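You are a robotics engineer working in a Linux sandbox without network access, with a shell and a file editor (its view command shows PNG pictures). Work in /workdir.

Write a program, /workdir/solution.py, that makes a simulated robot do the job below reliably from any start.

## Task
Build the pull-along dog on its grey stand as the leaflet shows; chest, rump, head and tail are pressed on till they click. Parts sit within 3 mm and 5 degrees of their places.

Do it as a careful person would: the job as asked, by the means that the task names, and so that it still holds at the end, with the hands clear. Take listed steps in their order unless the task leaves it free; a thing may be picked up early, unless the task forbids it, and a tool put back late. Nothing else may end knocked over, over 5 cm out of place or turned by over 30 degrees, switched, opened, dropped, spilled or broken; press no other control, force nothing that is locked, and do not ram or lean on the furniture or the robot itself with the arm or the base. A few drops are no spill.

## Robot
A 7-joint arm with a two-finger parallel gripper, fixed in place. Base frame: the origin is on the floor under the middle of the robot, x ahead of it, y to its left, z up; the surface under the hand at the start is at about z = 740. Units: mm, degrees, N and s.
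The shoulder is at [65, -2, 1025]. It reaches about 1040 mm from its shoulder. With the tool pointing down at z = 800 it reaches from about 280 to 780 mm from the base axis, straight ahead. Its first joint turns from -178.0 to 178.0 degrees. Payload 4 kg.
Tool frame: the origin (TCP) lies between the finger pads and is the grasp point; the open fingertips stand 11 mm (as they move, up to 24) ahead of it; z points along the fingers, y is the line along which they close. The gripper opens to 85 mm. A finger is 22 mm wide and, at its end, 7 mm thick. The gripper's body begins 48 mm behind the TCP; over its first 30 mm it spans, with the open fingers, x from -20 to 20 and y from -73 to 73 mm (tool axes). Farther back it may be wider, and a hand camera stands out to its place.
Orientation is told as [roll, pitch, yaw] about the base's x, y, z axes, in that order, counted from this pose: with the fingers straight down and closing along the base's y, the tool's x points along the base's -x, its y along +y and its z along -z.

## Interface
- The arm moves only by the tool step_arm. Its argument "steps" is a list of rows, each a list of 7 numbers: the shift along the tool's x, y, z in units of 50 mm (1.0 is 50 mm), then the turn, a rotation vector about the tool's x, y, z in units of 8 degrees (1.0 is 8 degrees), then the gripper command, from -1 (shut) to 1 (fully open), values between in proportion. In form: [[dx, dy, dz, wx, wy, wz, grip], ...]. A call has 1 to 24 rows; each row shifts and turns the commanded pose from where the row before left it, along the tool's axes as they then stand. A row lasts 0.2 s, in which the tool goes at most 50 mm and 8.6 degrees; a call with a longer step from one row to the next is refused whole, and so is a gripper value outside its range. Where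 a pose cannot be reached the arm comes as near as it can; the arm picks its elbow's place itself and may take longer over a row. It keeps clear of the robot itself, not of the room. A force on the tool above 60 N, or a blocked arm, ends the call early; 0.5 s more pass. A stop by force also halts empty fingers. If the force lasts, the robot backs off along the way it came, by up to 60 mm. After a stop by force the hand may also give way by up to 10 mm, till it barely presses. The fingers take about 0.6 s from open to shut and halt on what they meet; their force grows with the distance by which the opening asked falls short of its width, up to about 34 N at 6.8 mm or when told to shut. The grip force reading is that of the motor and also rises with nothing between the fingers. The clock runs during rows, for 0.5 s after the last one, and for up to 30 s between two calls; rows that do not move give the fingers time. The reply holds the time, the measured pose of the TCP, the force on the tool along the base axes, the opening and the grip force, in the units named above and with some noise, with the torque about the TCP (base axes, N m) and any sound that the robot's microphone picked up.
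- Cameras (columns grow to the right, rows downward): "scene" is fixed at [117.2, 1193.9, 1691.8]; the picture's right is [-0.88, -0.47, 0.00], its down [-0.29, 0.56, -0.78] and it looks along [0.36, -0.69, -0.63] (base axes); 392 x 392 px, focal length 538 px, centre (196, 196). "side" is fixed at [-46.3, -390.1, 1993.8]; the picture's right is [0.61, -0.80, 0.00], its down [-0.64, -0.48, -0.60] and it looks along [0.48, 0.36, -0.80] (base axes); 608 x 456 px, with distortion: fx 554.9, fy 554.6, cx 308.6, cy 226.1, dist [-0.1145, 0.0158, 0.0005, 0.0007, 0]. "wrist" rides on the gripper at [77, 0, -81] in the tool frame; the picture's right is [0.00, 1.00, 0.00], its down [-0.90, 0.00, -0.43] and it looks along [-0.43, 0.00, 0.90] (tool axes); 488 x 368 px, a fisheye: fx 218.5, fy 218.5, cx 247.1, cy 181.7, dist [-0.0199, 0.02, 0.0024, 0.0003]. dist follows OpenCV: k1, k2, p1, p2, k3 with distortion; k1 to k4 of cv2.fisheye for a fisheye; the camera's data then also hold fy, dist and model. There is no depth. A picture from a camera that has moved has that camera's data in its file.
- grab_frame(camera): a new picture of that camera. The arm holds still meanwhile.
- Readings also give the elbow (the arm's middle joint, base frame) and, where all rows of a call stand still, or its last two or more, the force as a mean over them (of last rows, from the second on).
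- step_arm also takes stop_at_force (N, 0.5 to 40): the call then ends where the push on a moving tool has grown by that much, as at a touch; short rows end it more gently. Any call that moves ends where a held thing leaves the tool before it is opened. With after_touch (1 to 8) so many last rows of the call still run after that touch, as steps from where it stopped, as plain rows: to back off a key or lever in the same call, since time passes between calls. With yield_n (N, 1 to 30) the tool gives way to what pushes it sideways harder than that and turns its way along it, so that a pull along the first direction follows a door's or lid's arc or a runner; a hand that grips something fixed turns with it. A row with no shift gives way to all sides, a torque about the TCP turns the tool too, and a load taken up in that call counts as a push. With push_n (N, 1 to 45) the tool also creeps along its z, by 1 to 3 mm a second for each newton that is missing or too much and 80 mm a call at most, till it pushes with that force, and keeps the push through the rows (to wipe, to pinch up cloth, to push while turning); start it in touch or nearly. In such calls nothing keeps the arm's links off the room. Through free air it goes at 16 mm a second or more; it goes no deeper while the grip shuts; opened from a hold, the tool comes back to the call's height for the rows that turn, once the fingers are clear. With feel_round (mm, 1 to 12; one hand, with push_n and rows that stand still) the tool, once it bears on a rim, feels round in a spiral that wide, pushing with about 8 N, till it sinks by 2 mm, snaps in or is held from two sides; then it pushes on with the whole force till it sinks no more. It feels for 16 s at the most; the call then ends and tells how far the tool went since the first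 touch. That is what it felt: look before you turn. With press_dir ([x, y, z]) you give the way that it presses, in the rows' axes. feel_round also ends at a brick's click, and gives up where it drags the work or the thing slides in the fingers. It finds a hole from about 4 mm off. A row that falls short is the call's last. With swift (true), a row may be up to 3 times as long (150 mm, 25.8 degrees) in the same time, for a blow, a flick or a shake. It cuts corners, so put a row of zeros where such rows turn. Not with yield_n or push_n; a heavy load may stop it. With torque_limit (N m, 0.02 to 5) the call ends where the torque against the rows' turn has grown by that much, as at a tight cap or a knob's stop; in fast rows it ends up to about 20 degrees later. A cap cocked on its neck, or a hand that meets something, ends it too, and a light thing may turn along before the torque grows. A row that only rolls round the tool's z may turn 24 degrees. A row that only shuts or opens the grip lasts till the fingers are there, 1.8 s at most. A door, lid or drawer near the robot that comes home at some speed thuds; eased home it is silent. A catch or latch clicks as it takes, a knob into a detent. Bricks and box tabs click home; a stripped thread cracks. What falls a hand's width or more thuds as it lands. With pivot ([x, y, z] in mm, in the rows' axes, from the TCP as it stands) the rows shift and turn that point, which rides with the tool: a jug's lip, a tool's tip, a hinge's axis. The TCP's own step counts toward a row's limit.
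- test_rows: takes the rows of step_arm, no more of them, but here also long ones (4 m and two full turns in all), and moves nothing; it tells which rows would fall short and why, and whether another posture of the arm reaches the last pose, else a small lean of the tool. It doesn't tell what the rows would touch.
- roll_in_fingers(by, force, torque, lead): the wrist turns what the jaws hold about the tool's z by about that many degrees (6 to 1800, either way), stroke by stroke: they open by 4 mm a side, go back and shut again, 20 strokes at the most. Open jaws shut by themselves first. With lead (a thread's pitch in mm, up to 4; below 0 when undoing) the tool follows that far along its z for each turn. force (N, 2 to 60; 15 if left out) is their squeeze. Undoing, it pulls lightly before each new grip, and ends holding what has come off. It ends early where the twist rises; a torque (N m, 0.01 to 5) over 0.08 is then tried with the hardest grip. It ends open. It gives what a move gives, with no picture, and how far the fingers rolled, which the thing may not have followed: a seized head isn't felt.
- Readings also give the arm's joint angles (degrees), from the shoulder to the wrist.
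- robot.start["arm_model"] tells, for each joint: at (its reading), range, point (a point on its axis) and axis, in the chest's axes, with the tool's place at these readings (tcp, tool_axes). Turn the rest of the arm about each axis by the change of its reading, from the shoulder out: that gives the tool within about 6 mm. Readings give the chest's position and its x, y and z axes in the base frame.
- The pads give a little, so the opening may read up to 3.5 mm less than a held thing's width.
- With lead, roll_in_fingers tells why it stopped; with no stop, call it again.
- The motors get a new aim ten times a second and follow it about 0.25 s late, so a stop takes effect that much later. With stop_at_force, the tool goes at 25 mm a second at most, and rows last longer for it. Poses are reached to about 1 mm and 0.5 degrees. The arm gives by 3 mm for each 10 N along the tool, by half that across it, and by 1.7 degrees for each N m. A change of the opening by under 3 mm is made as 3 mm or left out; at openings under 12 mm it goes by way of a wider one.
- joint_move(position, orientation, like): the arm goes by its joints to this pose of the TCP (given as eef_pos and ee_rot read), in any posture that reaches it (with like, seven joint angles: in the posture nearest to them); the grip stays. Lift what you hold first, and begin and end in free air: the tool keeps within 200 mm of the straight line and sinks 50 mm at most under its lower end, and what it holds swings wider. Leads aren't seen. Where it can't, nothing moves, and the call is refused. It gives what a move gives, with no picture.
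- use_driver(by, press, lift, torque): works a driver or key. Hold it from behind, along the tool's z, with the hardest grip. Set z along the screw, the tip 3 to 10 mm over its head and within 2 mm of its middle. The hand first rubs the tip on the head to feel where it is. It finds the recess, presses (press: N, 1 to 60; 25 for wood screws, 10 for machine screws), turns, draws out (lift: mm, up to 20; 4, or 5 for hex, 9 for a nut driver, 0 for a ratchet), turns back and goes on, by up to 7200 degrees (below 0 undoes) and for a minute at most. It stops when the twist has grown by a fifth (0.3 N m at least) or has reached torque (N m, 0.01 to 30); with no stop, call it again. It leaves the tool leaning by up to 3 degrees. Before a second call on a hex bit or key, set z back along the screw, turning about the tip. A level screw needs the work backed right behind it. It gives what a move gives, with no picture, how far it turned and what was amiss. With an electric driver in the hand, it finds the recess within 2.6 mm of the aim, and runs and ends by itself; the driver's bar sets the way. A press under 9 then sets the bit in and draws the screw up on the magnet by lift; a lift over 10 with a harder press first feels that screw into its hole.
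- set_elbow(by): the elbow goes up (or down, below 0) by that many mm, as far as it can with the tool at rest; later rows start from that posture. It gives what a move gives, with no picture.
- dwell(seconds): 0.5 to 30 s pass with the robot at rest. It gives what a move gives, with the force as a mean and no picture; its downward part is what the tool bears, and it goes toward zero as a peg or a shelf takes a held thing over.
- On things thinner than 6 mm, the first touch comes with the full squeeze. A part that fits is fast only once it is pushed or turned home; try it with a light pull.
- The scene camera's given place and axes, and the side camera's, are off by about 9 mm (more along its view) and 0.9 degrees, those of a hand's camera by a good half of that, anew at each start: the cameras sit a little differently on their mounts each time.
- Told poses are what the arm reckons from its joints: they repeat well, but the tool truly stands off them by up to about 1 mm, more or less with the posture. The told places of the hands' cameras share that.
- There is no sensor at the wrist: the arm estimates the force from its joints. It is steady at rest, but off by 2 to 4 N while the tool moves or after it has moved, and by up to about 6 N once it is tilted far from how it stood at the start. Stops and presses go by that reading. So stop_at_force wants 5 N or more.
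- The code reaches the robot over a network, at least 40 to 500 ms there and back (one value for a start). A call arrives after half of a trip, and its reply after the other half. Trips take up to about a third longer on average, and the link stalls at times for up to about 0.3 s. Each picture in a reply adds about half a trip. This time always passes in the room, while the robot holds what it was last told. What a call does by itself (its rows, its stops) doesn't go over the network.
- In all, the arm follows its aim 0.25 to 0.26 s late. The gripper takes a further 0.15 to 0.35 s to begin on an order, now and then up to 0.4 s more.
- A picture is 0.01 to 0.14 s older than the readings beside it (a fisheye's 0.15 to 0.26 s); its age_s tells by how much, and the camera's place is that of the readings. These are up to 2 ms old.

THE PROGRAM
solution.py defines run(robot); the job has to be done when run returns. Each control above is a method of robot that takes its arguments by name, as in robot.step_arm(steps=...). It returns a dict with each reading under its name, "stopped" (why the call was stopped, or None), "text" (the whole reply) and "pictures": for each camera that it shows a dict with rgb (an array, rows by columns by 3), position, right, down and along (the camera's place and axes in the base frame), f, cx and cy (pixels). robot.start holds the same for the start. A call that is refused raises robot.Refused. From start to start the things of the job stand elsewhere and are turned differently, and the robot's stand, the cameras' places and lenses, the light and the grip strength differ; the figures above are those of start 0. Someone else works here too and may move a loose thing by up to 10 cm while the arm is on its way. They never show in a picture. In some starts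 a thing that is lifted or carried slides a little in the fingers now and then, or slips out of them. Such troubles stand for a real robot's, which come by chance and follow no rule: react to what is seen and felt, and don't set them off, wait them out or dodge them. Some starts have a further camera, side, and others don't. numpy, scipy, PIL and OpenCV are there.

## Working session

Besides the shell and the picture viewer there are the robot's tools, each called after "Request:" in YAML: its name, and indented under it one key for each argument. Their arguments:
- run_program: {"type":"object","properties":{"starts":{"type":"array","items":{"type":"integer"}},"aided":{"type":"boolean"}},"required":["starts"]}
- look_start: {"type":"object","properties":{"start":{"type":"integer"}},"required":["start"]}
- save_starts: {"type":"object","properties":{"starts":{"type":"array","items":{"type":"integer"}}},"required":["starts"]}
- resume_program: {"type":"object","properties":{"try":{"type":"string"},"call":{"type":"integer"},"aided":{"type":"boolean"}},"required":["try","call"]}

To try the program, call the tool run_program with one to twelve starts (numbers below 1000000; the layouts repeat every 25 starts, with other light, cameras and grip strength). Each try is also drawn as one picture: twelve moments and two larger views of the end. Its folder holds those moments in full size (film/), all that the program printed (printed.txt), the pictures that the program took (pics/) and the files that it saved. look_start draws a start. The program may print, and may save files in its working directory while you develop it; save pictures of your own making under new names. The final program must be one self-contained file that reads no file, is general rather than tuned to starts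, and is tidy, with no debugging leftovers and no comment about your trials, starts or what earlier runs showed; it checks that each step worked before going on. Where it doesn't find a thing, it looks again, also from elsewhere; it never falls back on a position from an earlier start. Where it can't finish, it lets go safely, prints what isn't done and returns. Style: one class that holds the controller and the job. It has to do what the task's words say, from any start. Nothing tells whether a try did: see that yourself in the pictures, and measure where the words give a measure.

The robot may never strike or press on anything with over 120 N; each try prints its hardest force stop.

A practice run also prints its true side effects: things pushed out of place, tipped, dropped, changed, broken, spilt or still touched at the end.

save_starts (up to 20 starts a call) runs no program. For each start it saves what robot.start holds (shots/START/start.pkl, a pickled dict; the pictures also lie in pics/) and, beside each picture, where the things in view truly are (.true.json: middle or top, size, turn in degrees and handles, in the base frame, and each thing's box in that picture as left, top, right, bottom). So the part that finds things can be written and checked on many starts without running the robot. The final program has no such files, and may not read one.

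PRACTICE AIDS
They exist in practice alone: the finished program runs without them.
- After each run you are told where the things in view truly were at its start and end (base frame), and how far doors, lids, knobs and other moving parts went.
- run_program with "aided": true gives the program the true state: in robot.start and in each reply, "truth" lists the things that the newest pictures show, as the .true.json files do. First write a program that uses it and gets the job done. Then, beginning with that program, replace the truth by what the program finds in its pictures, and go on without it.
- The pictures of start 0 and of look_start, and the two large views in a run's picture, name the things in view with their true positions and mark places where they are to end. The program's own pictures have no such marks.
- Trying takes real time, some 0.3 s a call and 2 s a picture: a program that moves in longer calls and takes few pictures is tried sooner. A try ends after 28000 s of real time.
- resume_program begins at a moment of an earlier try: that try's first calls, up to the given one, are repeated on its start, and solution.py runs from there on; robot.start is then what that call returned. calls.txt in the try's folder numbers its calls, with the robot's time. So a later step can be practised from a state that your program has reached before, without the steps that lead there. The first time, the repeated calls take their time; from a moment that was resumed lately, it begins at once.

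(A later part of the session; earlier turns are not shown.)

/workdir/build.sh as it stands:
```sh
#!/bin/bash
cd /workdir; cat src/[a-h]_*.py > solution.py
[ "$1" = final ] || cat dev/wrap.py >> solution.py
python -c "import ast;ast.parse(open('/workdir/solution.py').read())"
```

```bash
cd /workdir && cat src/b_models.py src/c_camera.py src/e_vision.py dev/wrap.py
```

```text
# ---------------------------------------------------------------- models

TABLE, ORANGE, RED, BLUE, WOOD, BROWN, GREY, BLACK, PAPER, SHADE = range(10)
BOTH = (-1, 1)


def box(x, y, z):
    return np.array(list(itertools.product(x, y, z)), float)


def lathe(profile, axis=2, centre=(0, 0, 0), sides=24):
    """The points of a round body from (position along the axis, radius) pairs."""
    a = np.arange(sides) * 2 * np.pi / sides
    rings = [np.c_[r * np.cos(a), r * np.sin(a), np.full(sides, h)] for h, r in profile]
    return np.roll(np.vstack(rings), axis + 1, axis=1) + centre


def solid(colour, points, facing=None):
    """A convex solid with samples along its edges. With `facing` it is a flat mark on a face."""
    hull = ConvexHull(points)
    samples = []
    for i, (corners, neighbours) in enumerate(zip(hull.simplices, hull.neighbors)):
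        for k, j in enumerate(neighbours):
            n1, n2 = hull.equations[i, :3], hull.equations[j, :3]
            a, b = points[np.delete(corners, k)]
            length = np.linalg.norm(b - a)
            if j > i and n1 @ n2 < 0.9999 and length > 0.5:
                count = int(np.ceil(length / (2.5 if length < 250 else 8)))
                samples += [np.r_[a + (b - a) * (s + 0.5) / count, (b - a) / length, n1, n2]
                            for s in range(count)]
    corners, edges = points[hull.vertices], np.array(samples).reshape(-1, 4, 3)
    middle = (corners.min(0) + corners.max(0)) / 2
    probes = np.r_[corners, edges[:, 0]]
    probes = probes[np.unique((probes / 5).round(), axis=0, return_index=True)[1]]
    return SimpleNamespace(colour=colour, corners=corners, facing=facing, middle=middle, edges=edges,
                           probes=probes, radius=np.linalg.norm(corners - middle, axis=1).max(),
                           planes=np.unique(hull.equations.round(4), axis=0))


def spot(centre, facing, radius, colour=SHADE):
    """A round hole or painted spot."""
    axis = int(np.argmax(np.abs(facing)))
    return solid(colour, lathe([(-0.1, radius), (0.1, radius)], axis, centre, 12), facing)


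def body_block(end, radius):
    """The block of chest or rump, with one upper edge rounded."""
    a = np.radians(np.linspace(0, 90, 7))
    side = np.r_[[(-47, 0), (-47, 44), (47, 0)],
                 np.c_[47 - radius + radius * np.cos(a), 44 - radius + radius * np.sin(a)]]
    return np.array([(end * x, y, z) for x, z in side for y in (-20, 20)])


def build_models():
    """Each thing in its own frame: x toward the dog's nose and z up, as built."""
    ball = lathe([(5 * np.sin(a), max(5 * np.cos(a), 0.01)) for a in np.radians(range(-90, 91, 30))], sides=12)
    skull = (box((-18, 18), (-15, 15), (5, 37))[:, None] + ball).reshape(-1, 3)
    flap = [(8.8, 7.5), (13.15, -25.2), (7.7, -32.5), (2.5, -36)]
    return {
        "stand": [solid(GREY, box((-60, 60), (-45, 45), (0, 4))),
                  solid(GREY, box((-97, 97), (-17.7, 17.7), (4, 30)))]
        + [solid(GREY, np.r_[box((96.5 * s, 100 * s), (-14, 14), (4, 30)),
                             box((100 * s, 102 * s), (-14, 14), (38, 38))]) for s in BOTH]
        + [solid(GREY, box((-14, 14), (21 * s, 25 * s), (4, 41))) for s in BOTH],
        "block": [solid(WOOD, box((-75, 75), (-20, 20), (0, 50)))],
        "leaflet": [solid(PAPER, np.array([(x, 210.0 * s, z) for x, z in ((0, 0), (146, 265), (190, 0)) for s in BOTH]))],
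        "chassis": [solid(WOOD, box((-95, 95), (-20, 20), (0, 18))),
                    solid(RED, lathe([(95, 2.85), (105, 2.85)], 0, (0, 0, 13), 12)),
                    solid(RED, lathe([(104.3, 3), (106.3, 5.3), (111.4, 5.3), (113.4, 3)], 0, (0, 0, 13), 12))]
        + [solid(WOOD, lathe([(18, 4), (30, 4)], 2, (x, 0, 0), 12)) for x in (83, 33, -17, -83)]
        + [solid(SHADE, box((60 * s - 4.5, 60 * s + 4.5), (-19.5, 19.5), (17.9, 18.1)), Z) for s in BOTH],
        "wheels": [solid(WOOD, lathe([(-24, 4), (24, 4)], 1, sides=12))]
        + [solid(RED, lathe([(24 * s, 21), (25 * s, 22), (33 * s, 22), (34 * s, 21)], 1)) for s in BOTH]
        + [solid(WOOD, lathe([(34 * s, 8), (35 * s, 7)], 1, sides=12), s * Y) for s in BOTH],
        "chest": [solid(ORANGE, body_block(1, 11)), solid(WOOD, box((13.2, 27), (-6.9, 6.9), (44, 70)))]
        + [spot((x, 0, 0), -Z, 4.3) for x in (35, -15)],
        "rump": [solid(ORANGE, body_block(-1, 20)), spot((-18, 0, 44), Z, 4.25)]
        + [spot((x, 0, 0), -Z, 4.3) for x in (31, -35)]
        + [spot((7.5 + x * s, 20 * s, z), s * Y, r) for s in BOTH for x, z, r in ((8.3, 21, 13.5), (-16.7, 29, 6.7))],
        "collar": [solid(BLUE, lathe([(0, 18), (1, 19), (9, 19), (10, 18)]))]
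        + [spot((0, 0, 5 + 5 * s), s * Z, 10.8) for s in BOTH],
        "head": [solid(ORANGE, skull),
                 solid(ORANGE, lathe([(21, 14.5), (53, 10), (56, 7)], 0, (0, 0, 17), 16)),
                 solid(BLACK, lathe([(56, 4), (59, 6), (64, 3)], 0, (0, 0, 18.5), 12)),
                 solid(SHADE, box((-7.3, 7.3), (-7.3, 7.3), (-0.1, 0.1)), -Z)]
        + [spot((-4, 10.5 * s, 42), Z, 3.2) for s in BOTH]
        + [spot((13.5, 20 * s, 29.5), s * Y, 2.5) for s in BOTH],
        "ear": [solid(BROWN, box((-8.7, 8.7), (-5.5, 10.7), (0, 7.5))),
                solid(BROWN, np.array([(s * x, y, z) for x, z in flap for s in BOTH for y in (10.7, 15.9)])),
                solid(WOOD, lathe([(-12, 2.9), (0, 2.9)], sides=12))],
        "tail": [solid(WOOD, lathe([(-12, 4), (0, 4)], sides=12)),
                 solid(BROWN, lathe([(0, 7), (5.5, 7), (6.5, 4.5)], sides=16)),
                 solid(BROWN, lathe([(5.5, 4.7), (39, 3.2)], sides=12)),
                 solid(BROWN, lathe([(39, 5.5), (42.4, 8.9), (50.6, 8.9), (54, 5.5)], sides=16))],
    }


MODELS = build_models()


def tip_ahead(gap):
    """How far the fingertips stand ahead of the TCP at this opening."""
    return np.sqrt(57.5 ** 2 - (gap / 2 - 5.7) ** 2) - 33.0


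@lru_cache(maxsize=None)
def hand_model(gap):
    """The fingers and the palm in the tool frame at this opening; the two pads come first."""
    y, z = gap / 2, tip_ahead(gap)
    pads = [solid(BLACK, np.r_[box((-8.6, 8.6), (s * (y + 0.4), s * (y + 6.9)), (z, z)),
                               box((-10.8, 10.8), (s * (y + 0.4), s * (y + 6.9)), (z - 7, z - 37.7))]) for s in BOTH]
    slabs = [(8, [(y + 7, z - 3), (y + 11, z - 7), (y + 15, z - 36), (y + 7, z - 38)]),
             (14, [(y + 2, z - 38), (y + 16, z - 35), (y + 31, z - 47), (y + 30, z - 57), (y + 2, z - 50)]),
             (19.5, [(y + 2, z - 41), (y + 12, z - 41), (y + 14, z - 50), (20, -80), (7, -76)]),
             (12, [(y + 19, z - 46), (y + 31, z - 46), (68, -75), (66, -92), (30, -90), (50, -68)])]
    fingers = [solid(BLACK, np.array([(x, s * a, b) for a, b in outline for x in (-half, half)]))
               for half, outline in slabs for s in BOTH]
    palm = solid(BLACK, np.r_[box((-20, 20), (-30, 30), (-55, -55)), box((-37, 37), (-42, 42), (-78, -150))])
    return pads + fingers + [palm]


# What the hand carries behind its fingers: the camera, two housings and the wrist.
WRIST = [solid(BLACK, apply(pose((77, 0, -81), -25.4 * Y), box((-16, 16), (-18, 18), (-28, 3)))),
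         solid(BLACK, box((35, 80), (-47, 47), (-135, -178))),
         solid(BLACK, box((-58, -35), (-18, 18), (-98, -140))),
         solid(BLACK, lathe([(-150, 49), (-360, 49)], sides=8))]


def thing(kind, T, model=None):
    """Something in the room. A held thing's pose, like the hand's, is in the tool frame."""
    return SimpleNamespace(name=object(), kind=kind, pose=T, model=model or MODELS[kind],
                           held=False, built=False, step=None, clicked=False, askew=False, views=[])


def cast(origin, rays, model):
    """Where each ray from the origin first enters the model: (distance, colour)."""
    nearest, colour = np.full(len(rays), np.inf), np.full(len(rays), TABLE)
    for s in model:
        to = s.middle - origin
        near = np.flatnonzero(to @ to - np.maximum(rays @ to, 0) ** 2 < s.radius ** 2)
        if len(near):
            rate = rays[near] @ s.planes[:, :3].T
            at = -(s.planes[:, :3] @ origin + s.planes[:, 3]) / np.where(rate == 0, 1e-12, rate)
            enter = np.where(rate < 0, at, 0).max(1)
            hit = (enter < np.where(rate >= 0, at, np.inf).min(1)) & (enter < nearest[near])
            nearest[near[hit]], colour[near[hit]] = enter[hit], s.colour
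    return nearest, colour


def distance_to(model, points, limit=25.0):
    """A lower bound of the least distance of the points from the model, below 0 inside."""
    for s in model:
        if s.facing is None:
            near = points[((points - s.middle) ** 2).sum(1) < (s.radius + limit) ** 2]
            if len(near):
                limit = min(limit, (near @ s.planes[:, :3].T + s.planes[:, 3]).max(1).min())
    return limit


def probes_of(model):
    return np.vstack([s.probes for s in model if s.facing is None])


def corners_of(model):
    return np.vstack([s.corners for s in model if s.facing is None])


def space_between(a, at_a, b, at_b):
    """About how far two models at these poses are apart, up to 25 mm."""
    b_in_a = inverse(at_a) @ at_b
    space = distance_to(b, apply(inverse(b_in_a), probes_of(a)))
    return distance_to(a, apply(b_in_a, probes_of(b)), space) if 0 < space < 25 else space


def middle_of(item):
    corners = corners_of(item.model)
    return apply(item.pose, (corners.min(0) + corners.max(0)) / 2)


def resting(model, up, place, yaw, height=TABLE_Z):
    """The pose of a model that rests with that axis up, with its middle over the place."""
    T = pose(turn=yaw * Z) @ swing(up, Z)
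    corners = corners_of(model)
    middle = apply(T, (corners.min(0) + corners.max(0)) / 2)
    return shifted(T, (place[0] - middle[0], place[1] - middle[1], height - apply(T, corners)[:, 2].min()))


def tipped(model, T, up):
    """The pose in which a model comes to rest from this one, with that axis up."""
    return resting(model, up, middle_of(thing(None, T, model)),
                   bearing((swing(T[:3, :3] @ up, Z) @ T @ inverse(swing(up, Z)))[:3, 0]))


# ---------------------------------------------------------------- pictures

# How each colour looks beside the table's, as (red-green, green-blue, log brightness):
# its looks from full light to deep shade, and the spread round them.
LOOKS = {
    TABLE: ([(0, 0, 0.1), (0.018, 0.012, -0.8)], (0.006, 0.007, 0.12)),
    ORANGE: ([(0.115, 0.06, -0.45), (0.19, 0.125, -0.8), (0.165, 0.105, -1.3)], (0.016, 0.012, 0.15)),
    RED: ([(0.2, 0.02, -0.65), (0.38, 0.025, -0.8), (0.34, 0.03, -1.3)], (0.04, 0.014, 0.17)),
    BLUE: ([(-0.05, -0.14, -0.45), (-0.11, -0.25, -0.9)], (0.018, 0.03, 0.17)),
    WOOD: ([(0.04, 0.033, -0.15), (0.06, 0.063, -0.4), (0.075, 0.07, -1.0)], (0.007, 0.009, 0.12)),
    BROWN: ([(0.03, -0.02, -0.88), (0.085, 0.03, -1.45)], (0.011, 0.013, 0.13)),
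    GREY: ([(-0.015, -0.037, -0.6), (-0.006, -0.028, -1.25)], (0.006, 0.008, 0.1)),
    BLACK: ([(-0.012, -0.025, -1.4), (0, -0.01, -2.3)], (0.016, 0.018, 0.15)),
    PAPER: ([(-0.009, -0.026, 0.1), (-0.005, -0.02, -0.35)], (0.005, 0.006, 0.1)),
}


def to_pixels(lens, points):
    """Pixels of points that are given in the fisheye camera's own frame."""
    r = np.hypot(points[..., 0], points[..., 1]) + 1e-9
    t = np.arctan2(r, points[..., 2])
    k = lens["dist"]
    scale = t * (1 + t ** 2 * (k[0] + t ** 2 * (k[1] + t ** 2 * (k[2] + t ** 2 * k[3])))) / r
    return points[..., :2] * scale[..., None] * (lens["f"], lens["fy"]) + (lens["cx"], lens["cy"])


def to_rays(lens, pixels):
    xy = (pixels - (lens["cx"], lens["cy"])) / (lens["f"], lens["fy"])
    d = np.linalg.norm(xy, axis=-1) + 1e-9
    t, k = d, lens["dist"]
    for _ in range(6):
        t = d / (1 + t ** 2 * (k[0] + t ** 2 * (k[1] + t ** 2 * (k[2] + t ** 2 * k[3]))))
    return np.concatenate([xy * (np.sin(t) / d)[..., None], np.cos(t)[..., None]], axis=-1)


def sample(image, pixels):
    """The image at a two-dimensional array of pixel positions, interpolated."""
    pixels = pixels.astype(np.float32)
    return cv2.remap(image, pixels[..., 0], pixels[..., 1], cv2.INTER_LINEAR)


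def colour_shares(balanced):
    """For each pixel of a white-balanced picture, how likely each colour is."""
    soft = cv2.GaussianBlur(balanced, (0, 0), 0.7)
    r, g, b = np.moveaxis(soft, -1, 0)
    total = r + g + b + 0.03
    look = np.stack([(r - g) / total, (g - b) / total, np.log(total / 3)], axis=-1)
    shares = []
    for colour in sorted(LOOKS):
        looks, spread = map(np.float32, LOOKS[colour])
        least = np.inf
        for a, b in zip(looks / spread, looks[1:] / spread):
            off = look / spread - a
            off -= np.clip(off @ (b - a) / ((b - a) @ (b - a)), 0, 1)[..., None] * (b - a)
            least = np.minimum(least, np.einsum("ijk,ijk->ij", off, off))
        shares.append((1 + least / 6) ** -3 / np.sqrt(spread.prod()))
    shares = np.array(shares) / np.sum(shares, axis=0)
    shade = np.clip((-0.55 - look[..., 2]) / 0.7, 0, 1)
    return np.concatenate([shares, shade[None]]).astype(np.float32)


    # ------------------------------------------------------------ fitting models to pictures

    def make_view(self, picture, tool, gap):
        """A wrist picture, balanced on the table's colour, with what is needed to measure in it."""
        hand = thing("hand", np.eye(4), hand_model(round(gap * 4) / 4))
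        hand.held = True
        axes = np.array([picture["right"], picture["down"], picture["along"]], float).T
        told = pose(picture["position"], Rotation.from_matrix(axes).as_matrix())
        view = SimpleNamespace(lens=picture, told=told, tool=tool, gap=gap, hand=hand)
        rgb = picture["rgb"].astype(np.float32)
        rows, columns = rgb.shape[:2]
        pixels = np.stack(np.meshgrid(np.arange(columns), np.arange(rows)), axis=-1).astype(float)
        view.lit = (np.linalg.norm(pixels - (picture["cx"], picture["cy"]), axis=-1) < 232).astype(np.float32)
        view.lit[:3] = view.lit[-3:] = 0
        view.rays = to_rays(picture, pixels[::2, ::2])
        camera = self.camera(view)
        rays = view.rays[::3, ::3].reshape(-1, 3) @ camera[:3, :3].T
        bare = np.isinf(self.trace(view, rays, self.items + [hand])[0]) & self.on_table(camera[:3, 3], rays)
        colours, lit = rgb[::6, ::6].reshape(-1, 3), view.lit[::6, ::6].ravel() > 0
        colours = colours[lit & bare] if (lit & bare).sum() > 50 else colours[lit]
        bright = colours[colours.sum(1) >= np.percentile(colours.sum(1), 40)]
        unclipped = colours[colours.max(1) < 248]
        if len(unclipped) > 30:
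            unclipped = unclipped[unclipped.sum(1) >= np.percentile(unclipped.sum(1), 40)]
        tint = np.median(unit(unclipped if len(unclipped) > 18 else bright), axis=0)
        view.image = rgb / np.maximum(tint * np.median(bright[:, 2]) / tint[2], 1).astype(np.float32)
        view.shares = colour_shares(view.image)
        return view

    def on_table(self, origin, rays):
        """Which rays end on the table, whose extent is known from the stand on it."""
        x, y, _ = (origin + rays * (TABLE_Z - origin[2]) / np.minimum(rays[:, 2:], -1e-3)).T
        stand = self.find("stand")
        if stand is None:
            return (x > 300) & (x < 900) & (np.abs(y) < 560)
        return (np.abs(x - stand.pose[0, 3] - 25) < 385) & (np.abs(y - stand.pose[1, 3] + 15) < 635)

    def camera(self, view):
        return view.told @ self.mount

    @staticmethod
    def placed(item, view):
        return view.tool @ item.pose if item.held else item.pose

    def trace(self, view, rays, scene):
        """What rays from the camera meet first: (distance, colour)."""
        origin = self.camera(view)[:3, 3]
        nearest, colour = np.full(len(rays), np.inf), np.full(len(rays), TABLE)
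        for item in scene:
            back = inverse(self.placed(item, view))
            far, met = cast(apply(back, origin), rays @ back[:3, :3].T, item.model)
            colour = np.where(far < nearest, met, colour)
            nearest = np.minimum(far, nearest)
        return nearest, colour

    def outline(self, view, item, scene):
        """The points of a thing's outline that show in a view, with the colours on either side."""
        camera, T = self.camera(view), self.placed(item, view)
        back = inverse(camera)
        eye = apply(inverse(T), camera[:3, 3])
        rims, inner = [], []
        for s in item.model[:2] if item.kind == "hand" else item.model:
            facing = np.einsum("nki,ni->nk", s.edges[:, 2:], eye - s.edges[:, 0])
            if s.facing is None or s.facing @ unit(eye - s.middle) > 0.3:
                rims.append(s.edges[facing[:, 0] * facing[:, 1] < 0])
                inner += [s.colour] * len(rims[-1])
        rims, inner = np.concatenate(rims), np.array(inner)
        points = apply(T, rims[:, 0])
        far = np.linalg.norm(points - camera[:3, 3], axis=1)
        rays = (points - camera[:3, 3]) / far[:, None]
        along = rims[:, 1] @ T[:3, :3].T
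        outward = unit(np.cross(along, rays))
        outward *= np.sign(np.sum(outward * ((rims[:, 2] + rims[:, 3]) @ T[:3, :3].T), axis=1))[:, None]
        pixels = to_pixels(view.lens, apply(back, points))
        slope = np.stack([to_pixels(view.lens, apply(back, points + 0.1 * d)) - pixels for d in (X, Y, Z)], -1) * 10
        tangent = unit(np.einsum("nij,nj->ni", slope, along))
        normal = tangent[:, ::-1] * (1, -1)
        normal *= np.sign(np.einsum("ni,nij,nj->n", normal, slope, outward))[:, None]
        beside = [unit(rays + outward * px / view.lens["f"]) for px in (0.0, 2.0, -1.5)]
        depth, colour = (a.reshape(3, -1) for a in self.trace(view, np.vstack(beside), scene))
        shows = (depth[0] > far - 1.0) & (colour[1] != inner) & (colour[2] == inner) & (points[:, 2] > TABLE_Z - 3)
        shows &= (depth[1] > far - 6.0) & (sample(view.lit, pixels[None])[0] > 0.9)
        shows &= ~((colour[1] == SHADE) | ((inner == SHADE) & np.isin(colour[1], (TABLE, GREY, BLACK, BROWN))))
        return SimpleNamespace(points=points[shows], pixels=pixels[shows], normal=normal[shows],
                               tangent=tangent[shows], inner=inner[shows], outer=colour[1][shows],
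                               slope=np.einsum("ni,nij->nj", normal, slope)[shows])

    @staticmethod
    def find_edges(view, line, reach):
        """How many pixels outward of each outline point the picture's edge lies, and how clear it is."""
        steps = np.arange(-2 * np.ceil(reach) - 6, 2 * np.ceil(reach) + 7) / 2
        across = line.pixels[:, None] + steps[:, None] * line.normal[:, None]
        profile = np.mean([sample(view.image, across + t * line.tangent[:, None]) for t in (-1, 0, 1)], axis=0)
        shares = np.array([sample(s, across) for s in view.shares])
        shares[GREY] += 0.5 * shares[BLACK]
        shares[BROWN] += 0.5 * shares[BLACK]
        shares[BLACK] = np.maximum(shares[BLACK], shares[SHADE])
        own = shares[line.inner, np.arange(len(across))]
        step = profile[:, 6:-2] - profile[:, 2:-6]
        strength = np.linalg.norm(step + profile[:, 5:-3] - profile[:, 3:-5], axis=-1) / 2
        change = np.maximum(own[:, :-8], own[:, 1:-7]) - np.minimum(own[:, 8:], own[:, 7:-1])
        darker = np.clip(step.mean(-1) / 0.12, 0, 1)
        change = np.where((line.inner == SHADE)[:, None], darker, np.clip(change, 0, 1))
        peak = (strength[:, 1:-1] >= strength[:, :-2]) & (strength[:, 1:-1] >= strength[:, 2:])
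        clear = (np.minimum(strength / 0.12, 1) * np.sqrt(change))[:, 1:-1] * peak
        steps = steps[5:-5]
        best = np.argmax(clear * np.sqrt(strength[:, 1:-1]) / (1 + (steps / reach) ** 2), axis=1)
        n = np.arange(len(best))
        a, b, c = (strength[n, best + k] for k in range(3))
        return steps[best] + 0.25 * np.clip((a - c) / np.minimum(a - 2 * b + c, -1e-6), -1, 1), clear[n, best]

    def fit(self, views, groups, reaches=(6, 4, 2.5, 1.5, 1.5), mount=None):
        """Moves things so that their outlines lie on the edges in the views.

        A group is (things, spread): the things move as one body, and the spread tells how far
        off they may be (three shifts, three turns; in the tool's axes where they are held).
        With `mount`, such a spread for the camera on its mount, the camera is fitted too.
        Gives for each group the share of its outline that was found.
        """
        moving = [item for items, _ in groups for item in items]
        scene = moving + [item for item in self.items if item not in moving]
        spread = np.concatenate([s for _, s in groups] + [mount if mount is not None else np.full(6, 1e-4)])
        moved, found = np.zeros(len(spread)), None
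        for reach in reaches:
            centres = [(tip_ahead(views[0].gap) - 6) * Z if items[0].held else middle_of(items[0]) for items, _ in groups]
            rows, offsets, weights, owners, colours = [], [], [], [], []
            for view in views:
                eye = self.camera(view)
                seen = [(g, item) for g, (items, _) in enumerate(groups) for item in items]
                for g, item in seen + ([(-1, view.hand)] if mount is not None else []):
                    line = self.outline(view, item, scene + [view.hand])
                    if len(line.points) == 0:
                        continue
                    offset, clear = self.find_edges(view, line, reach)
                    row = np.zeros((len(offset), len(spread)))
                    if g >= 0:
                        frame = view.tool if item.held else np.eye(4)
                        arm = line.points - apply(frame, centres[g])
                        row[:, 6 * g:6 * g + 3] = line.slope @ frame[:3, :3]
                        row[:, 6 * g + 3:6 * g + 6] = np.radians(np.cross(arm, line.slope) @ frame[:3, :3])
                    row[:, -6:-3] = -line.slope @ eye[:3, :3]
                    row[:, -3:] = -np.radians(np.cross(line.points - eye[:3, 3], line.slope) @ eye[:3, :3])
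                    rows.append(row), offsets.append(offset), weights.append(clear)
                    owners.append(np.full(len(offset), g)), colours.append(line.inner)
            if not rows:
                return [0.0] * len(groups)
            rows, offsets, weights, owners, colours = map(np.concatenate, (rows, offsets, weights, owners, colours))
            step, prior = np.zeros(len(spread)), spread ** -2.0
            for scale in (reach, reach / 2, reach / 3, reach / 3):
                w = weights / (1 + ((offsets - rows @ step) / scale) ** 2) ** 2 / max(scale, 0.7) ** 2
                step = np.linalg.solve(rows.T @ (rows * w[:, None]) + np.diag(prior),
                                       rows.T @ (w * offsets) - prior * moved)
            moved += step
            for (items, _), centre, s in zip(groups, centres, step.reshape(-1, 6)):
                for item in items:
                    item.pose = pose(centre + s[:3], s[3:]) @ shifted(item.pose, -centre)
            if mount is not None:
                self.mount = self.mount @ pose(step[-6:-3], step[-3:])
            found = np.minimum(weights * 2, 1) * np.exp(-((offsets - rows @ step) / 1.2) ** 2)
        shares = []
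        for g in range(len(groups)):
            mine = owners == g
            parts = [found[mine & (colours == c)] for c in np.unique(colours[mine])]
            worth = [np.sqrt(len(p)) for p in parts]
            shares.append(float(np.average([p.mean() for p in parts], weights=worth)) if mine.sum() > 12 else 0.0)
        return shares



# ---- development wrapper
import pickle, time, traceback, re, sys
np.set_printoptions(precision=1, suppress=True, linewidth=200)
LOG = open('log.txt', 'w'); SHOTS = []
class Spy:
    def __init__(s, robot): s.r = robot; s.start = robot.start; s.Refused = robot.Refused; s.n = 0; s.t = 0; s.truth = None
    def __getattr__(s, name):
        f = getattr(s.r, name)
        def call(**k):
            if BUILDER: flush(BUILDER[0])
            o = f(**k); s.n += 1; s.t = o.get('t', s.t); s.truth = o.get('truth', s.truth)
            opts = {a: (np.round(b, 2).tolist() if a == 'press_dir' else b) for a, b in k.items() if a not in ('steps', 'position', 'orientation', 'like', 'camera', 'seconds')}
            extra = [l for l in o['text'].split('\n') if not re.match(r'(t|eef_pos|ee_rot|force|ft_torque|finger_gap|gripper_force|joint angles|elbow|chest position|chest axes|mean force|joints allow a turn about the tool.s z of):', l) and l.strip()]
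            if name != 'grab_frame' and (opts and list(opts) != ['stop_at_force'] or extra or VERBOSE or sys._getframe(2).f_code.co_name == 'set_gap' and k['steps'][0][6] == -1):
                log(f"    {name}{len(k.get('steps', ''))} {opts} p={o['eef_pos']} F={o['force']} gap={o['finger_gap']} gf={o['gripper_force']}", ' | '.join(extra).replace('the force on the tool changed by as much as was asked; the commanded pose now lies on the row', 'TOUCH').replace("'s line, as far along as the tool got", '')[:400])
            return o
        return call
VERBOSE = False; PEND = []; BUILDER = []
def flush(s):
    while PEND:
        p = PEND.pop(); p['after'] = [(i.kind, i.pose.copy(), i.held, i.built, i.askew) for i in s.items]; pickle.dump(p, PK); PK.flush()
def log(*a):
    print(f'[{SPY.n} {SPY.t:.0f}s]', *a, file=LOG, flush=True)
def brief(x):
    if isinstance(x, SimpleNamespace) and hasattr(x, 'kind'): return f"{x.kind}@{middle_of(x)}" + (f" e={x.edges:.2f} a={x.agreed:.2f}" if hasattr(x, 'edges') else '')
    if isinstance(x, np.ndarray) and x.shape == (4, 4): return f"T{x[:3,3].round().astype(int)}"
    if isinstance(x, (list, tuple)): return '[' + ' '.join(brief(y) for y in x[:4]) + ']' if len(x) < 5 else f'[{len(x)}]'
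    if isinstance(x, SimpleNamespace): return 'v'
    if isinstance(x, float): return f'{x:.2f}'
    return str(x)
class Dev(DogBuilder):
    def note(s, *a):
        if a[0] == 'held' and SPY.truth:
            m = apply(s.tool, middle_of(s.load)); T = [t for t in SPY.truth if s.load.kind in t['name'] and 'centre' in t]
            if T: t = min(T, key=lambda t: np.linalg.norm(t['centre'] - m)); a += ('ERR', (m - t['centre']) @ s.tool[:3, :3], 'tilt', t.get('tilt'))
        log('  ', *a)
    def look(s):
        v = DogBuilder.look(s)
        p = dict(v.lens); p['rgb'] = cv2.imencode('.png', p['rgb'])[1]
        p.update(tcp=s.tool[:3, 3], R=s.tool[:3, :3], gap=s.gap, truth=SPY.truth, call=SPY.n, mount=s.mount.copy(),
                 items=[(i.kind, i.pose.copy(), i.held, i.built, i.askew) for i in s.items])
        flush(s); PEND.append(p); SHOTS.append(0); log('   shot', len(SHOTS) - 1, 'q', s.joints.round().astype(int))
        return v
def traced(name, before):
    f = getattr(DogBuilder, name)
    def g(s, *a, **k):
        if before: log(name, *map(brief, a))
        t = time.process_time(); r = f(s, *a, **k)
        if not before: log(' ', name, *map(brief, a), '->', brief(r), f'{time.process_time()-t:.1f}s')
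        return r
    setattr(Dev, name, g)
for nm in 'survey calibrate mount_part take put_down insert explore recover inspect press_home check_dog'.split():
    if hasattr(DogBuilder, nm): traced(nm, True)
for nm in 'reidentify'.split(): traced(nm, False)
def _plan(s, part, goals=None):
    r = DogBuilder.plan(s, part, goals)
    if sys._getframe(1).f_code.co_name == 'fetch' or r is None: log('  plan', brief(part), 'NONE' if r is None else f"w{r.width:.0f} tip{apply(r.grasp, (0, 0, tip_ahead(r.width))).round().astype(int)} tilt {angle((part.pose @ r.grasp)[:3, 2], -Z):.0f}>{angle((r.target @ r.grasp)[:3, 2], -Z):.0f} final={r.last}", '' if goals else 'ASIDE')
    return r
Dev.plan = _plan
def _review(s, views, known=None):
    a = list(s.items); r = DogBuilder.review(s, views, known)
    if r or len(a) != len(s.items): log('  review gone', *[brief(i) for i in a if not any(i is j for j in s.items)], 'new', *[brief(i) for i in s.items if not any(i is j for j in a)][:3], 'missing', s.missing())
    return r
Dev.review = _review
_print = print
def print(*a, **k):
    _print(*a, **k)
    if 'file' not in k: log('PRINT', *a)
def run(robot):
    global SPY, PK
    SPY = Spy(robot); PK = open('views.pkl', 'wb'); b = Dev(SPY); BUILDER.append(b)
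    try: b.build()
    except Exception: log(traceback.format_exc()[-700:]); print(traceback.format_exc()[-200:])
    flush(b); log('mount', b.mount[:3, 3], turn_of(b.mount), 'cpu', time.process_time())
    log('items', *[brief(i).split(' e=')[0] for i in b.items])
```

```bash
cd /workdir && ./build.sh && cat dev/tplan.py dev/tfind.py | head -90 && (timeout 560 python dev/tplan.py 2>&1 | tail -40)
```

```text
import os;os.environ['OMP_NUM_THREADS']=os.environ['OPENBLAS_NUM_THREADS']='1'
exec(open('/workdir/dev/off.py').read())
cal=pickle.load(open('/workdir/dev/cal2.pkl','rb'))
def one(n):
    v=V();v.setbacks=0;v.chance=np.random.default_rng(0);T=truths(over(n));v.tool=np.eye(4)
    v.items=[x for x in map(truth_pose,T) if x]+[thing('stand',cal[n][1])]
    for it in v.items:
        if it.kind=='wheels': it.pose=resting(it.model,Z,middle_of(it),bearing(it.pose[:3,0]))
        if it.kind=='ear' and middle_of(it)[2]>750: it.pose=resting(it.model,PARTS['ear'].rests[0],(450,400),0)
    lf=[x for x in T if 'leaf' in x['name']][0];it=thing('leaflet',pose(turn=(lf['yaw']+90)*Z));it.pose=shifted(it.pose,np.r_[lf['centre'][:2],872.5]-middle_of(it));v.items.append(it)
    out=f'{n}';t=time.time()
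    v.find('stand').built=True
    for num,(kind,host,place) in enumerate(STEPS):
        host=v.find(host);part=v.choose(kind);out+=f' | {kind[:4]}'
        for _ in range(4):
            b=v.in_the_way(num)
            if b is None: break
            s2=v.plan(b);out+=f' (clear {b.kind} {bool(s2)})'
            if s2: b.pose=s2.rest
            else: break
        for k in range(6):
            st=v.plan(part,list(host.pose@place@PARTS[kind].alike))
            if st is None:
                b=v.blocker(part,list(host.pose@place@PARTS[kind].alike));s2=b and v.plan(b)
                if s2: out+=f' (aside {b.kind})';b.pose=s2.rest;continue
                out+=f' NONE{b and b.kind}';part.pose=host.pose@place;break
            g,w,tg,fin=st.grasp,st.width,st.target,st.last;tl=lambda P:round(angle((P@g)[:3,2],-Z))
            out+=f' {w:.0f}:{tl(part.pose)}>{tl(tg)}';part.pose=tg if fin else st.rest
            if fin: break
        part.built=True
    return out+f' t={time.time()-t:.0f}'
if __name__=='__main__':
    import multiprocessing as mp
    ns=[int(a) for a in sys.argv[1:]] or range(100,124)
    with mp.Pool(2) as p:
        for o in p.imap(one,ns): print(o,flush=True)
import os;os.environ['OMP_NUM_THREADS']=os.environ['OPENBLAS_NUM_THREADS']='1'
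exec(open('/workdir/dev/off.py').read())
cv2.setNumThreads(1)
cal=pickle.load(open('/workdir/dev/cal2.pkl','rb'))
def one(n):
    S=over(n);v=V();T=truths(S);t=time.time()
    W=[mk(v,c) for c in S]
    v.fit(W,[],(20,14,8,4,2),mount=MOUNT*(1,1,1,.01,.01,.01))
    d=inverse(cal[n][0])@v.mount;out=f'{n} m0 {np.round(d[:3,3],1)}'
    v.search(W)
    out+=f' t={time.time()-t:.0f} missing={v.missing()}'
    tp=[x for x in map(truth_pose,T) if x]+[thing('stand',cal[n][1])]
    lf=[x for x in T if 'leaf' in x['name']][0];it=thing('leaflet',pose(turn=(lf['yaw']+90)*Z));it.pose=shifted(it.pose,np.r_[lf['centre'][:2],872.5]-middle_of(it));tp.append(it)
    lo=[]
    for it in v.items:
        c=min([x for x in tp if x.kind==it.kind],key=lambda x:np.linalg.norm(middle_of(x)-middle_of(it)))
        lo.append((round(it.edges,2),round(it.agreed,2),it.kind))
        if not same_pose(it,c,9 if it.kind!='leaflet' else 16,18 if it.kind in('wheels','collar','tail') else 8): out+=f'\n    BAD {it.kind} {middle_of(it)-middle_of(c)} turn {turn_of(it.pose@inverse(c.pose))} e={it.edges:.2f} a={it.agreed:.2f}'
    return out.replace(' t=',f' worst {min(lo)} {min(lo,key=lambda x:x[1])} t=')
if __name__=='__main__':
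    import multiprocessing as mp
    ns=[int(a) for a in sys.argv[1:]] or range(100,124)
    with mp.Pool(2) as p:
        for o in p.imap(one,ns): print(o,flush=True)
100 | chas (clear chest True) 40:0>0 | whee 70:0>0 | whee 70:30>0 | ches 14:45>45 40:0>0 | rump 40:0>0 | coll 38:60>60 38:0>0 | head 40:15>15 | ear 20:6>18 19:57>7 | ear 20:2>18 19:57>8 | tail 18:0>0 t=73
101 | chas 40:0>0 | whee 70:0>0 | whee 70:0>0 | ches 14:30>60 40:0>0 | rump 40:0>0 | coll 38:15>15 | head 40:0>0 | ear 19:47>15 | ear 20:10>20 19:57>7 | tail 18:0>0 t=43
102 | chas 40:0>0 | whee 70:0>0 | whee (aside head) 70:30>0 | ches 14:30>60 40:0>0 | rump 40:0>0 | coll 38:0>0 | head 40:0>0 | ear 20:4>18 20:50>15 | ear 19:47>15 | tail 18:0>0 t=39
103 | chas 40:0>0 | whee 70:0>0 | whee 70:0>0 | ches 14:30>60 40:0>0 | rump 40:0>0 | coll 38:0>0 | head 40:15>15 | ear 19:47>15 | ear 20:2>18 19:57>8 | tail 18:0>0 t=29
104 | chas 40:15>15 | whee 70:0>0 | whee 70:0>0 | ches 14:45>45 40:0>0 | rump 40:0>0 | coll 38:0>0 | head 57:30>30 40:0>0 | ear 20:6>18 20:50>15 | ear 20:6>18 19:57>7 | tail 18:0>0 t=56
105 | chas (clear ear True) 40:0>0 | whee 70:0>0 | whee 70:0>0 | ches 44:0>0 14:45>45 40:0>0 | rump 40:0>0 | coll 38:0>0 | head 40:0>0 | ear 20:40>23 | ear 19:57>7 | tail 18:0>0 t=53
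106 | chas (clear wheels True) 40:0>0 | whee 70:0>0 | whee 70:0>0 | ches 14:0>0 14:45>45 40:0>0 | rump 40:0>0 | coll 38:30>30 38:0>0 | head 40:30>30 | ear 48:15>3 20:43>23 | ear 20:13>21 19:57>7 | tail 18:0>0 t=18
107 | chas 40:0>0 | whee 70:0>0 | whee 70:0>0 | ches 14:0>0 14:45>45 40:0>0 | rump 40:0>0 | coll 38:0>0 | head 57:45>45 40:0>0 | ear 20:6>18 20:50>15 | ear 20:2>18 19:57>7 | tail 18:15>15 t=43
108 | chas 40:0>0 | whee 70:0>0 | whee 70:0>0 | ches 14:0>0 14:45>45 40:0>0 | rump 40:0>0 | coll 38:0>0 | head 40:0>0 | ear 20:40>22 | ear 19:55>8 | tail 18:0>0 t=31
109 | chas (clear wheels True) 40:0>0 | whee 70:30>0 | whee 70:0>0 | ches 14:0>0 14:45>45 40:0>0 | rump 40:0>0 | coll 38:0>0 | head 40:0>0 | ear 20:13>21 20:50>15 | ear 20:11>21 19:57>7 | tail 18:0>0 t=19
110 | chas (clear rump True) 40:0>0 | whee 70:0>0 | whee 70:45>15 | ches 14:30>60 40:0>0 | rump 40:0>0 | coll 38:0>0 | head 40:15>15 | ear 19:47>15 | ear 19:62>0 | tail 18:30>30 t=11
111 | chas 40:0>0 | whee 70:0>0 | whee 70:30>0 | ches 14:30>60 40:0>0 | rump 40:0>0 | coll 38:0>0 | head 40:0>0 | ear 20:6>18 20:50>15 | ear 20:13>21 19:57>8 | tail 18:15>15 t=34
112 | chas 40:0>0 | whee 70:0>0 | whee 70:30>0 | ches 14:45>45 40:0>0 | rump 40:0>0 | coll 38:15>15 | head 40:0>0 | ear 21:28>15 20:50>15 | ear 20:6>18 19:64>0 | tail 18:0>0 t=17
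113 | chas 40:0>0 | whee 70:0>0 | whee 70:0>0 | ches 14:0>0 14:45>45 40:0>0 | rump 40:0>0 | coll 38:0>0 | head 40:0>0 | ear 17:32>30 | ear 19:55>8 | tail 18:15>15 t=13
114 | chas (clear ear True) 40:0>0 | whee 70:0>0 | whee 70:0>0 | ches 56:30>30 14:45>45 40:0>0 | rump 40:0>0 | coll 38:15>15 | head 40:0>0 | ear 20:50>15 | ear 20:13>21 19:57>7 | tail 18:0>0 t=26
115 | chas (clear wheels True) 40:0>0 | whee 70:0>0 | whee 70:0>0 | ches 14:0>0 14:45>45 40:0>0 | rump 40:15>15 | coll 38:0>0 | head 40:0>0 | ear 20:6>18 20:50>15 | ear 19:64>0 | tail 18:30>30 t=11
116 | chas 40:0>0 | whee 70:0>0 | whee 70:30>0 | ches 14:30>60 40:0>0 | rump 40:0>0 | coll 38:0>0 | head 40:0>0 | ear 19:49>15 | ear 19:62>0 | tail 18:15>15 t=22
117 | chas 40:0>0 | whee 70:0>0 | whee 70:0>0 | ches 14:45>45 40:0>0 | rump 40:0>0 | coll 38:0>0 | head 40:0>0 | ear 19:47>15 | ear 20:13>21 19:57>7 | tail 18:15>15 t=36
118 | chas (clear chest True) 40:0>0 | whee 70:0>0 | whee 70:0>0 | ches 14:45>45 40:0>0 | rump 40:0>0 | coll 38:45>45 38:0>0 | head 40:0>0 | ear 20:11>21 20:50>15 | ear 19:55>7 | tail 18:0>0 t=37
119 | chas 40:0>0 | whee 70:0>0 | whee 70:0>0 | ches 14:45>45 40:0>0 | rump 40:0>0 | coll 38:0>0 | head 40:15>15 | ear 21:28>15 20:50>15 | ear 19:57>7 | tail 18:45>45 t=14
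120 | chas 40:0>0 | whee 70:0>0 | whee 70:0>0 | ches 14:30>60 40:0>0 | rump 40:0>0 | coll 38:0>0 | head 40:0>0 | ear 19:49>15 | ear 21:28>15 19:57>7 | tail 18:0>0 t=39
121 | chas 40:0>0 | whee 70:0>0 | whee 70:30>0 | ches 14:45>45 40:0>0 | rump 40:0>0 | coll 38:30>30 38:0>0 | head 40:0>0 | ear 20:40>23 | ear 48:8>10 19:57>7 | tail 18:0>0 t=16
122 | chas 40:0>0 | whee 8:15>15 70:0>0 | whee 70:45>15 | ches 14:30>60 40:0>0 | rump 40:0>0 | coll 38:0>0 | head 40:0>0 | ear 20:11>21 20:43>23 | ear 19:55>7 | tail 18:15>15 t=32
123 | chas 40:0>0 | whee 70:0>0 | whee 70:0>0 | ches 14:30>60 40:0>0 | rump 40:0>0 | coll 38:0>0 | head 40:0>0 | ear 20:6>18 20:50>15 | ear 20:6>18 19:57>7 | tail 18:15>15 t=21
```

```bash
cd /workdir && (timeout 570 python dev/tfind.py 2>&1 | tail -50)
```

```text
100 m0 [-0.5 -2.2 -0.3] worst (0.72, np.float64(0.84), 'chest') (0.9, np.float64(0.61), 'tail') t=11 missing=[]
101 m0 [-0.5 -0.2  0. ] worst (0.72, np.float64(0.82), 'rump') (0.8, np.float64(0.71), 'ear') t=13 missing=[]
102 m0 [-0.7 -0.8 -0.2] worst (0.69, np.float64(0.85), 'wheels') (0.91, np.float64(0.7), 'tail') t=8 missing=[]
    BAD ear [ 0.36 -0.19  0.39] turn [ 13.64 -10.94   1.18] e=0.87 a=0.79
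103 m0 [-0.4 -0.3 -0.3] worst (0.62, np.float64(0.88), 'leaflet') (0.85, np.float64(0.65), 'tail') t=13 missing=[]
104 m0 [ 1.6 -1.8  0.6] worst (0.67, np.float64(0.92), 'leaflet') (0.81, np.float64(0.49), 'tail') t=9 missing=[]
105 m0 [-1.9 -0.6  0.8] worst (0.52, np.float64(0.77), 'chest') (0.77, np.float64(0.6), 'tail') t=11 missing=[]
    BAD ear [ 0.52  1.47 -0.05] turn [12.8  11.95  0.66] e=0.82 a=0.81
106 m0 [ 0.6 -0.8  0.2] worst (0.74, np.float64(0.87), 'wheels') (0.86, np.float64(0.65), 'tail') t=11 missing=[]
107 m0 [-2.2 -1.  -1. ] worst (0.53, np.float64(0.82), 'wheels') (0.74, np.float64(0.6), 'tail') t=10 missing=[]
    BAD chassis [-0.2  -4.93 -1.61] turn [ -78.07 -119.94   -0.77] e=0.71 a=0.90
108 m0 [-1.4 -1.4 -0.5] worst (0.63, np.float64(0.92), 'leaflet') (0.8, np.float64(0.59), 'tail') t=12 missing=[]
109 m0 [-0.4 -0.6  0.2] worst (0.67, np.float64(0.85), 'wheels') (0.88, np.float64(0.73), 'tail') t=10 missing=[]
    BAD ear [-3.43 -4.56 -0.52] turn [-17.36   2.39  -2.17] e=0.73 a=0.79
110 m0 [-2.   0.2 -0.7] worst (0.56, np.float64(0.84), 'head') (0.86, np.float64(0.56), 'tail') t=12 missing=[]
111 m0 [-1.8 -1.7 -0.8] worst (0.75, np.float64(0.86), 'rump') (0.9, np.float64(0.65), 'tail') t=13 missing=[]
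112 m0 [-2.5 -0.   0.4] worst (0.56, np.float64(0.81), 'wheels') (0.76, np.float64(0.6), 'tail') t=12 missing=[]
113 m0 [-0.8 -2.3 -0.3] worst (0.55, np.float64(0.8), 'wheels') (0.8, np.float64(0.64), 'tail') t=12 missing=[]
114 m0 [-1.2 -0.6  0.1] worst (0.62, np.float64(0.84), 'rump') (0.8, np.float64(0.53), 'tail') t=14 missing=[]
    BAD ear [-1.2  -4.52 -0.79] turn [-10.8    5.12   1.34] e=0.72 a=0.81
    BAD ear [-3.97 -4.17 -0.09] turn [-0.01  0.02 -8.14] e=0.75 a=0.68
115 m0 [-3.  -0.7 -0.2] worst (0.48, np.float64(0.63), 'ear') (0.9, np.float64(0.62), 'tail') t=12 missing=[]
    BAD ear [  5.74  15.14 -20.99] turn [-48.59 -31.74 -26.9 ] e=0.48 a=0.63
116 m0 [ 0.1 -2.2 -0.8] worst (0.69, np.float64(0.84), 'rump') (0.94, np.float64(0.63), 'tail') t=14 missing=[]
    BAD ear [ 2.49 -2.12 -0.49] turn [ 4.36 16.92  1.93] e=0.84 a=0.81
117 m0 [-1.4 -1.4 -0.2] worst (0.68, np.float64(0.84), 'wheels') (0.89, np.float64(0.67), 'tail') t=11 missing=[]
118 m0 [-0.8 -1.8  1.3] worst (0.67, np.float64(0.81), 'chest') (0.87, np.float64(0.66), 'tail') t=12 missing=[]
    BAD ear [-1.56  1.11  0.14] turn [17.44  1.35  1.32] e=0.92 a=0.80
119 m0 [-1.4  0.2 -0.5] worst (0.45, np.float64(0.83), 'ear') (0.84, np.float64(0.57), 'tail') t=11 missing=[]
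    BAD ear [ 12.37   1.89 -22.01] turn [-81.92 -24.67 136.9 ] e=0.45 a=0.83
120 m0 [-3.  -1.5  0.5] worst (0.68, np.float64(0.94), 'leaflet') (0.75, np.float64(0.67), 'tail') t=12 missing=[]
    BAD ear [ 0.28 -1.5  -0.25] turn [ -6.61 -16.2    0.14] e=0.81 a=0.83
    BAD ear [1.72 1.92 0.02] turn [  9.49 -14.69   9.16] e=0.85 a=0.86
121 m0 [-2.1  0.2 -0.1] worst (0.5, np.float64(0.91), 'leaflet') (0.71, np.float64(0.53), 'tail') t=12 missing=[]
    BAD ear [ 1.42 -3.98 -0.09] turn [ -6.57 -16.17  -4.39] e=0.54 a=0.72
122 m0 [ 0.1 -0.4 -0.1] worst (0.74, np.float64(0.87), 'wheels') (0.96, np.float64(0.76), 'tail') t=11 missing=[]
    BAD ear [ 1.55 -2.57 -0.25] turn [-17.5    0.37  -0.7 ] e=0.77 a=0.82
123 m0 [-1.  -0.5 -0.6] worst (0.73, np.float64(0.88), 'wheels') (0.93, np.float64(0.72), 'tail') t=12 missing=[]
```

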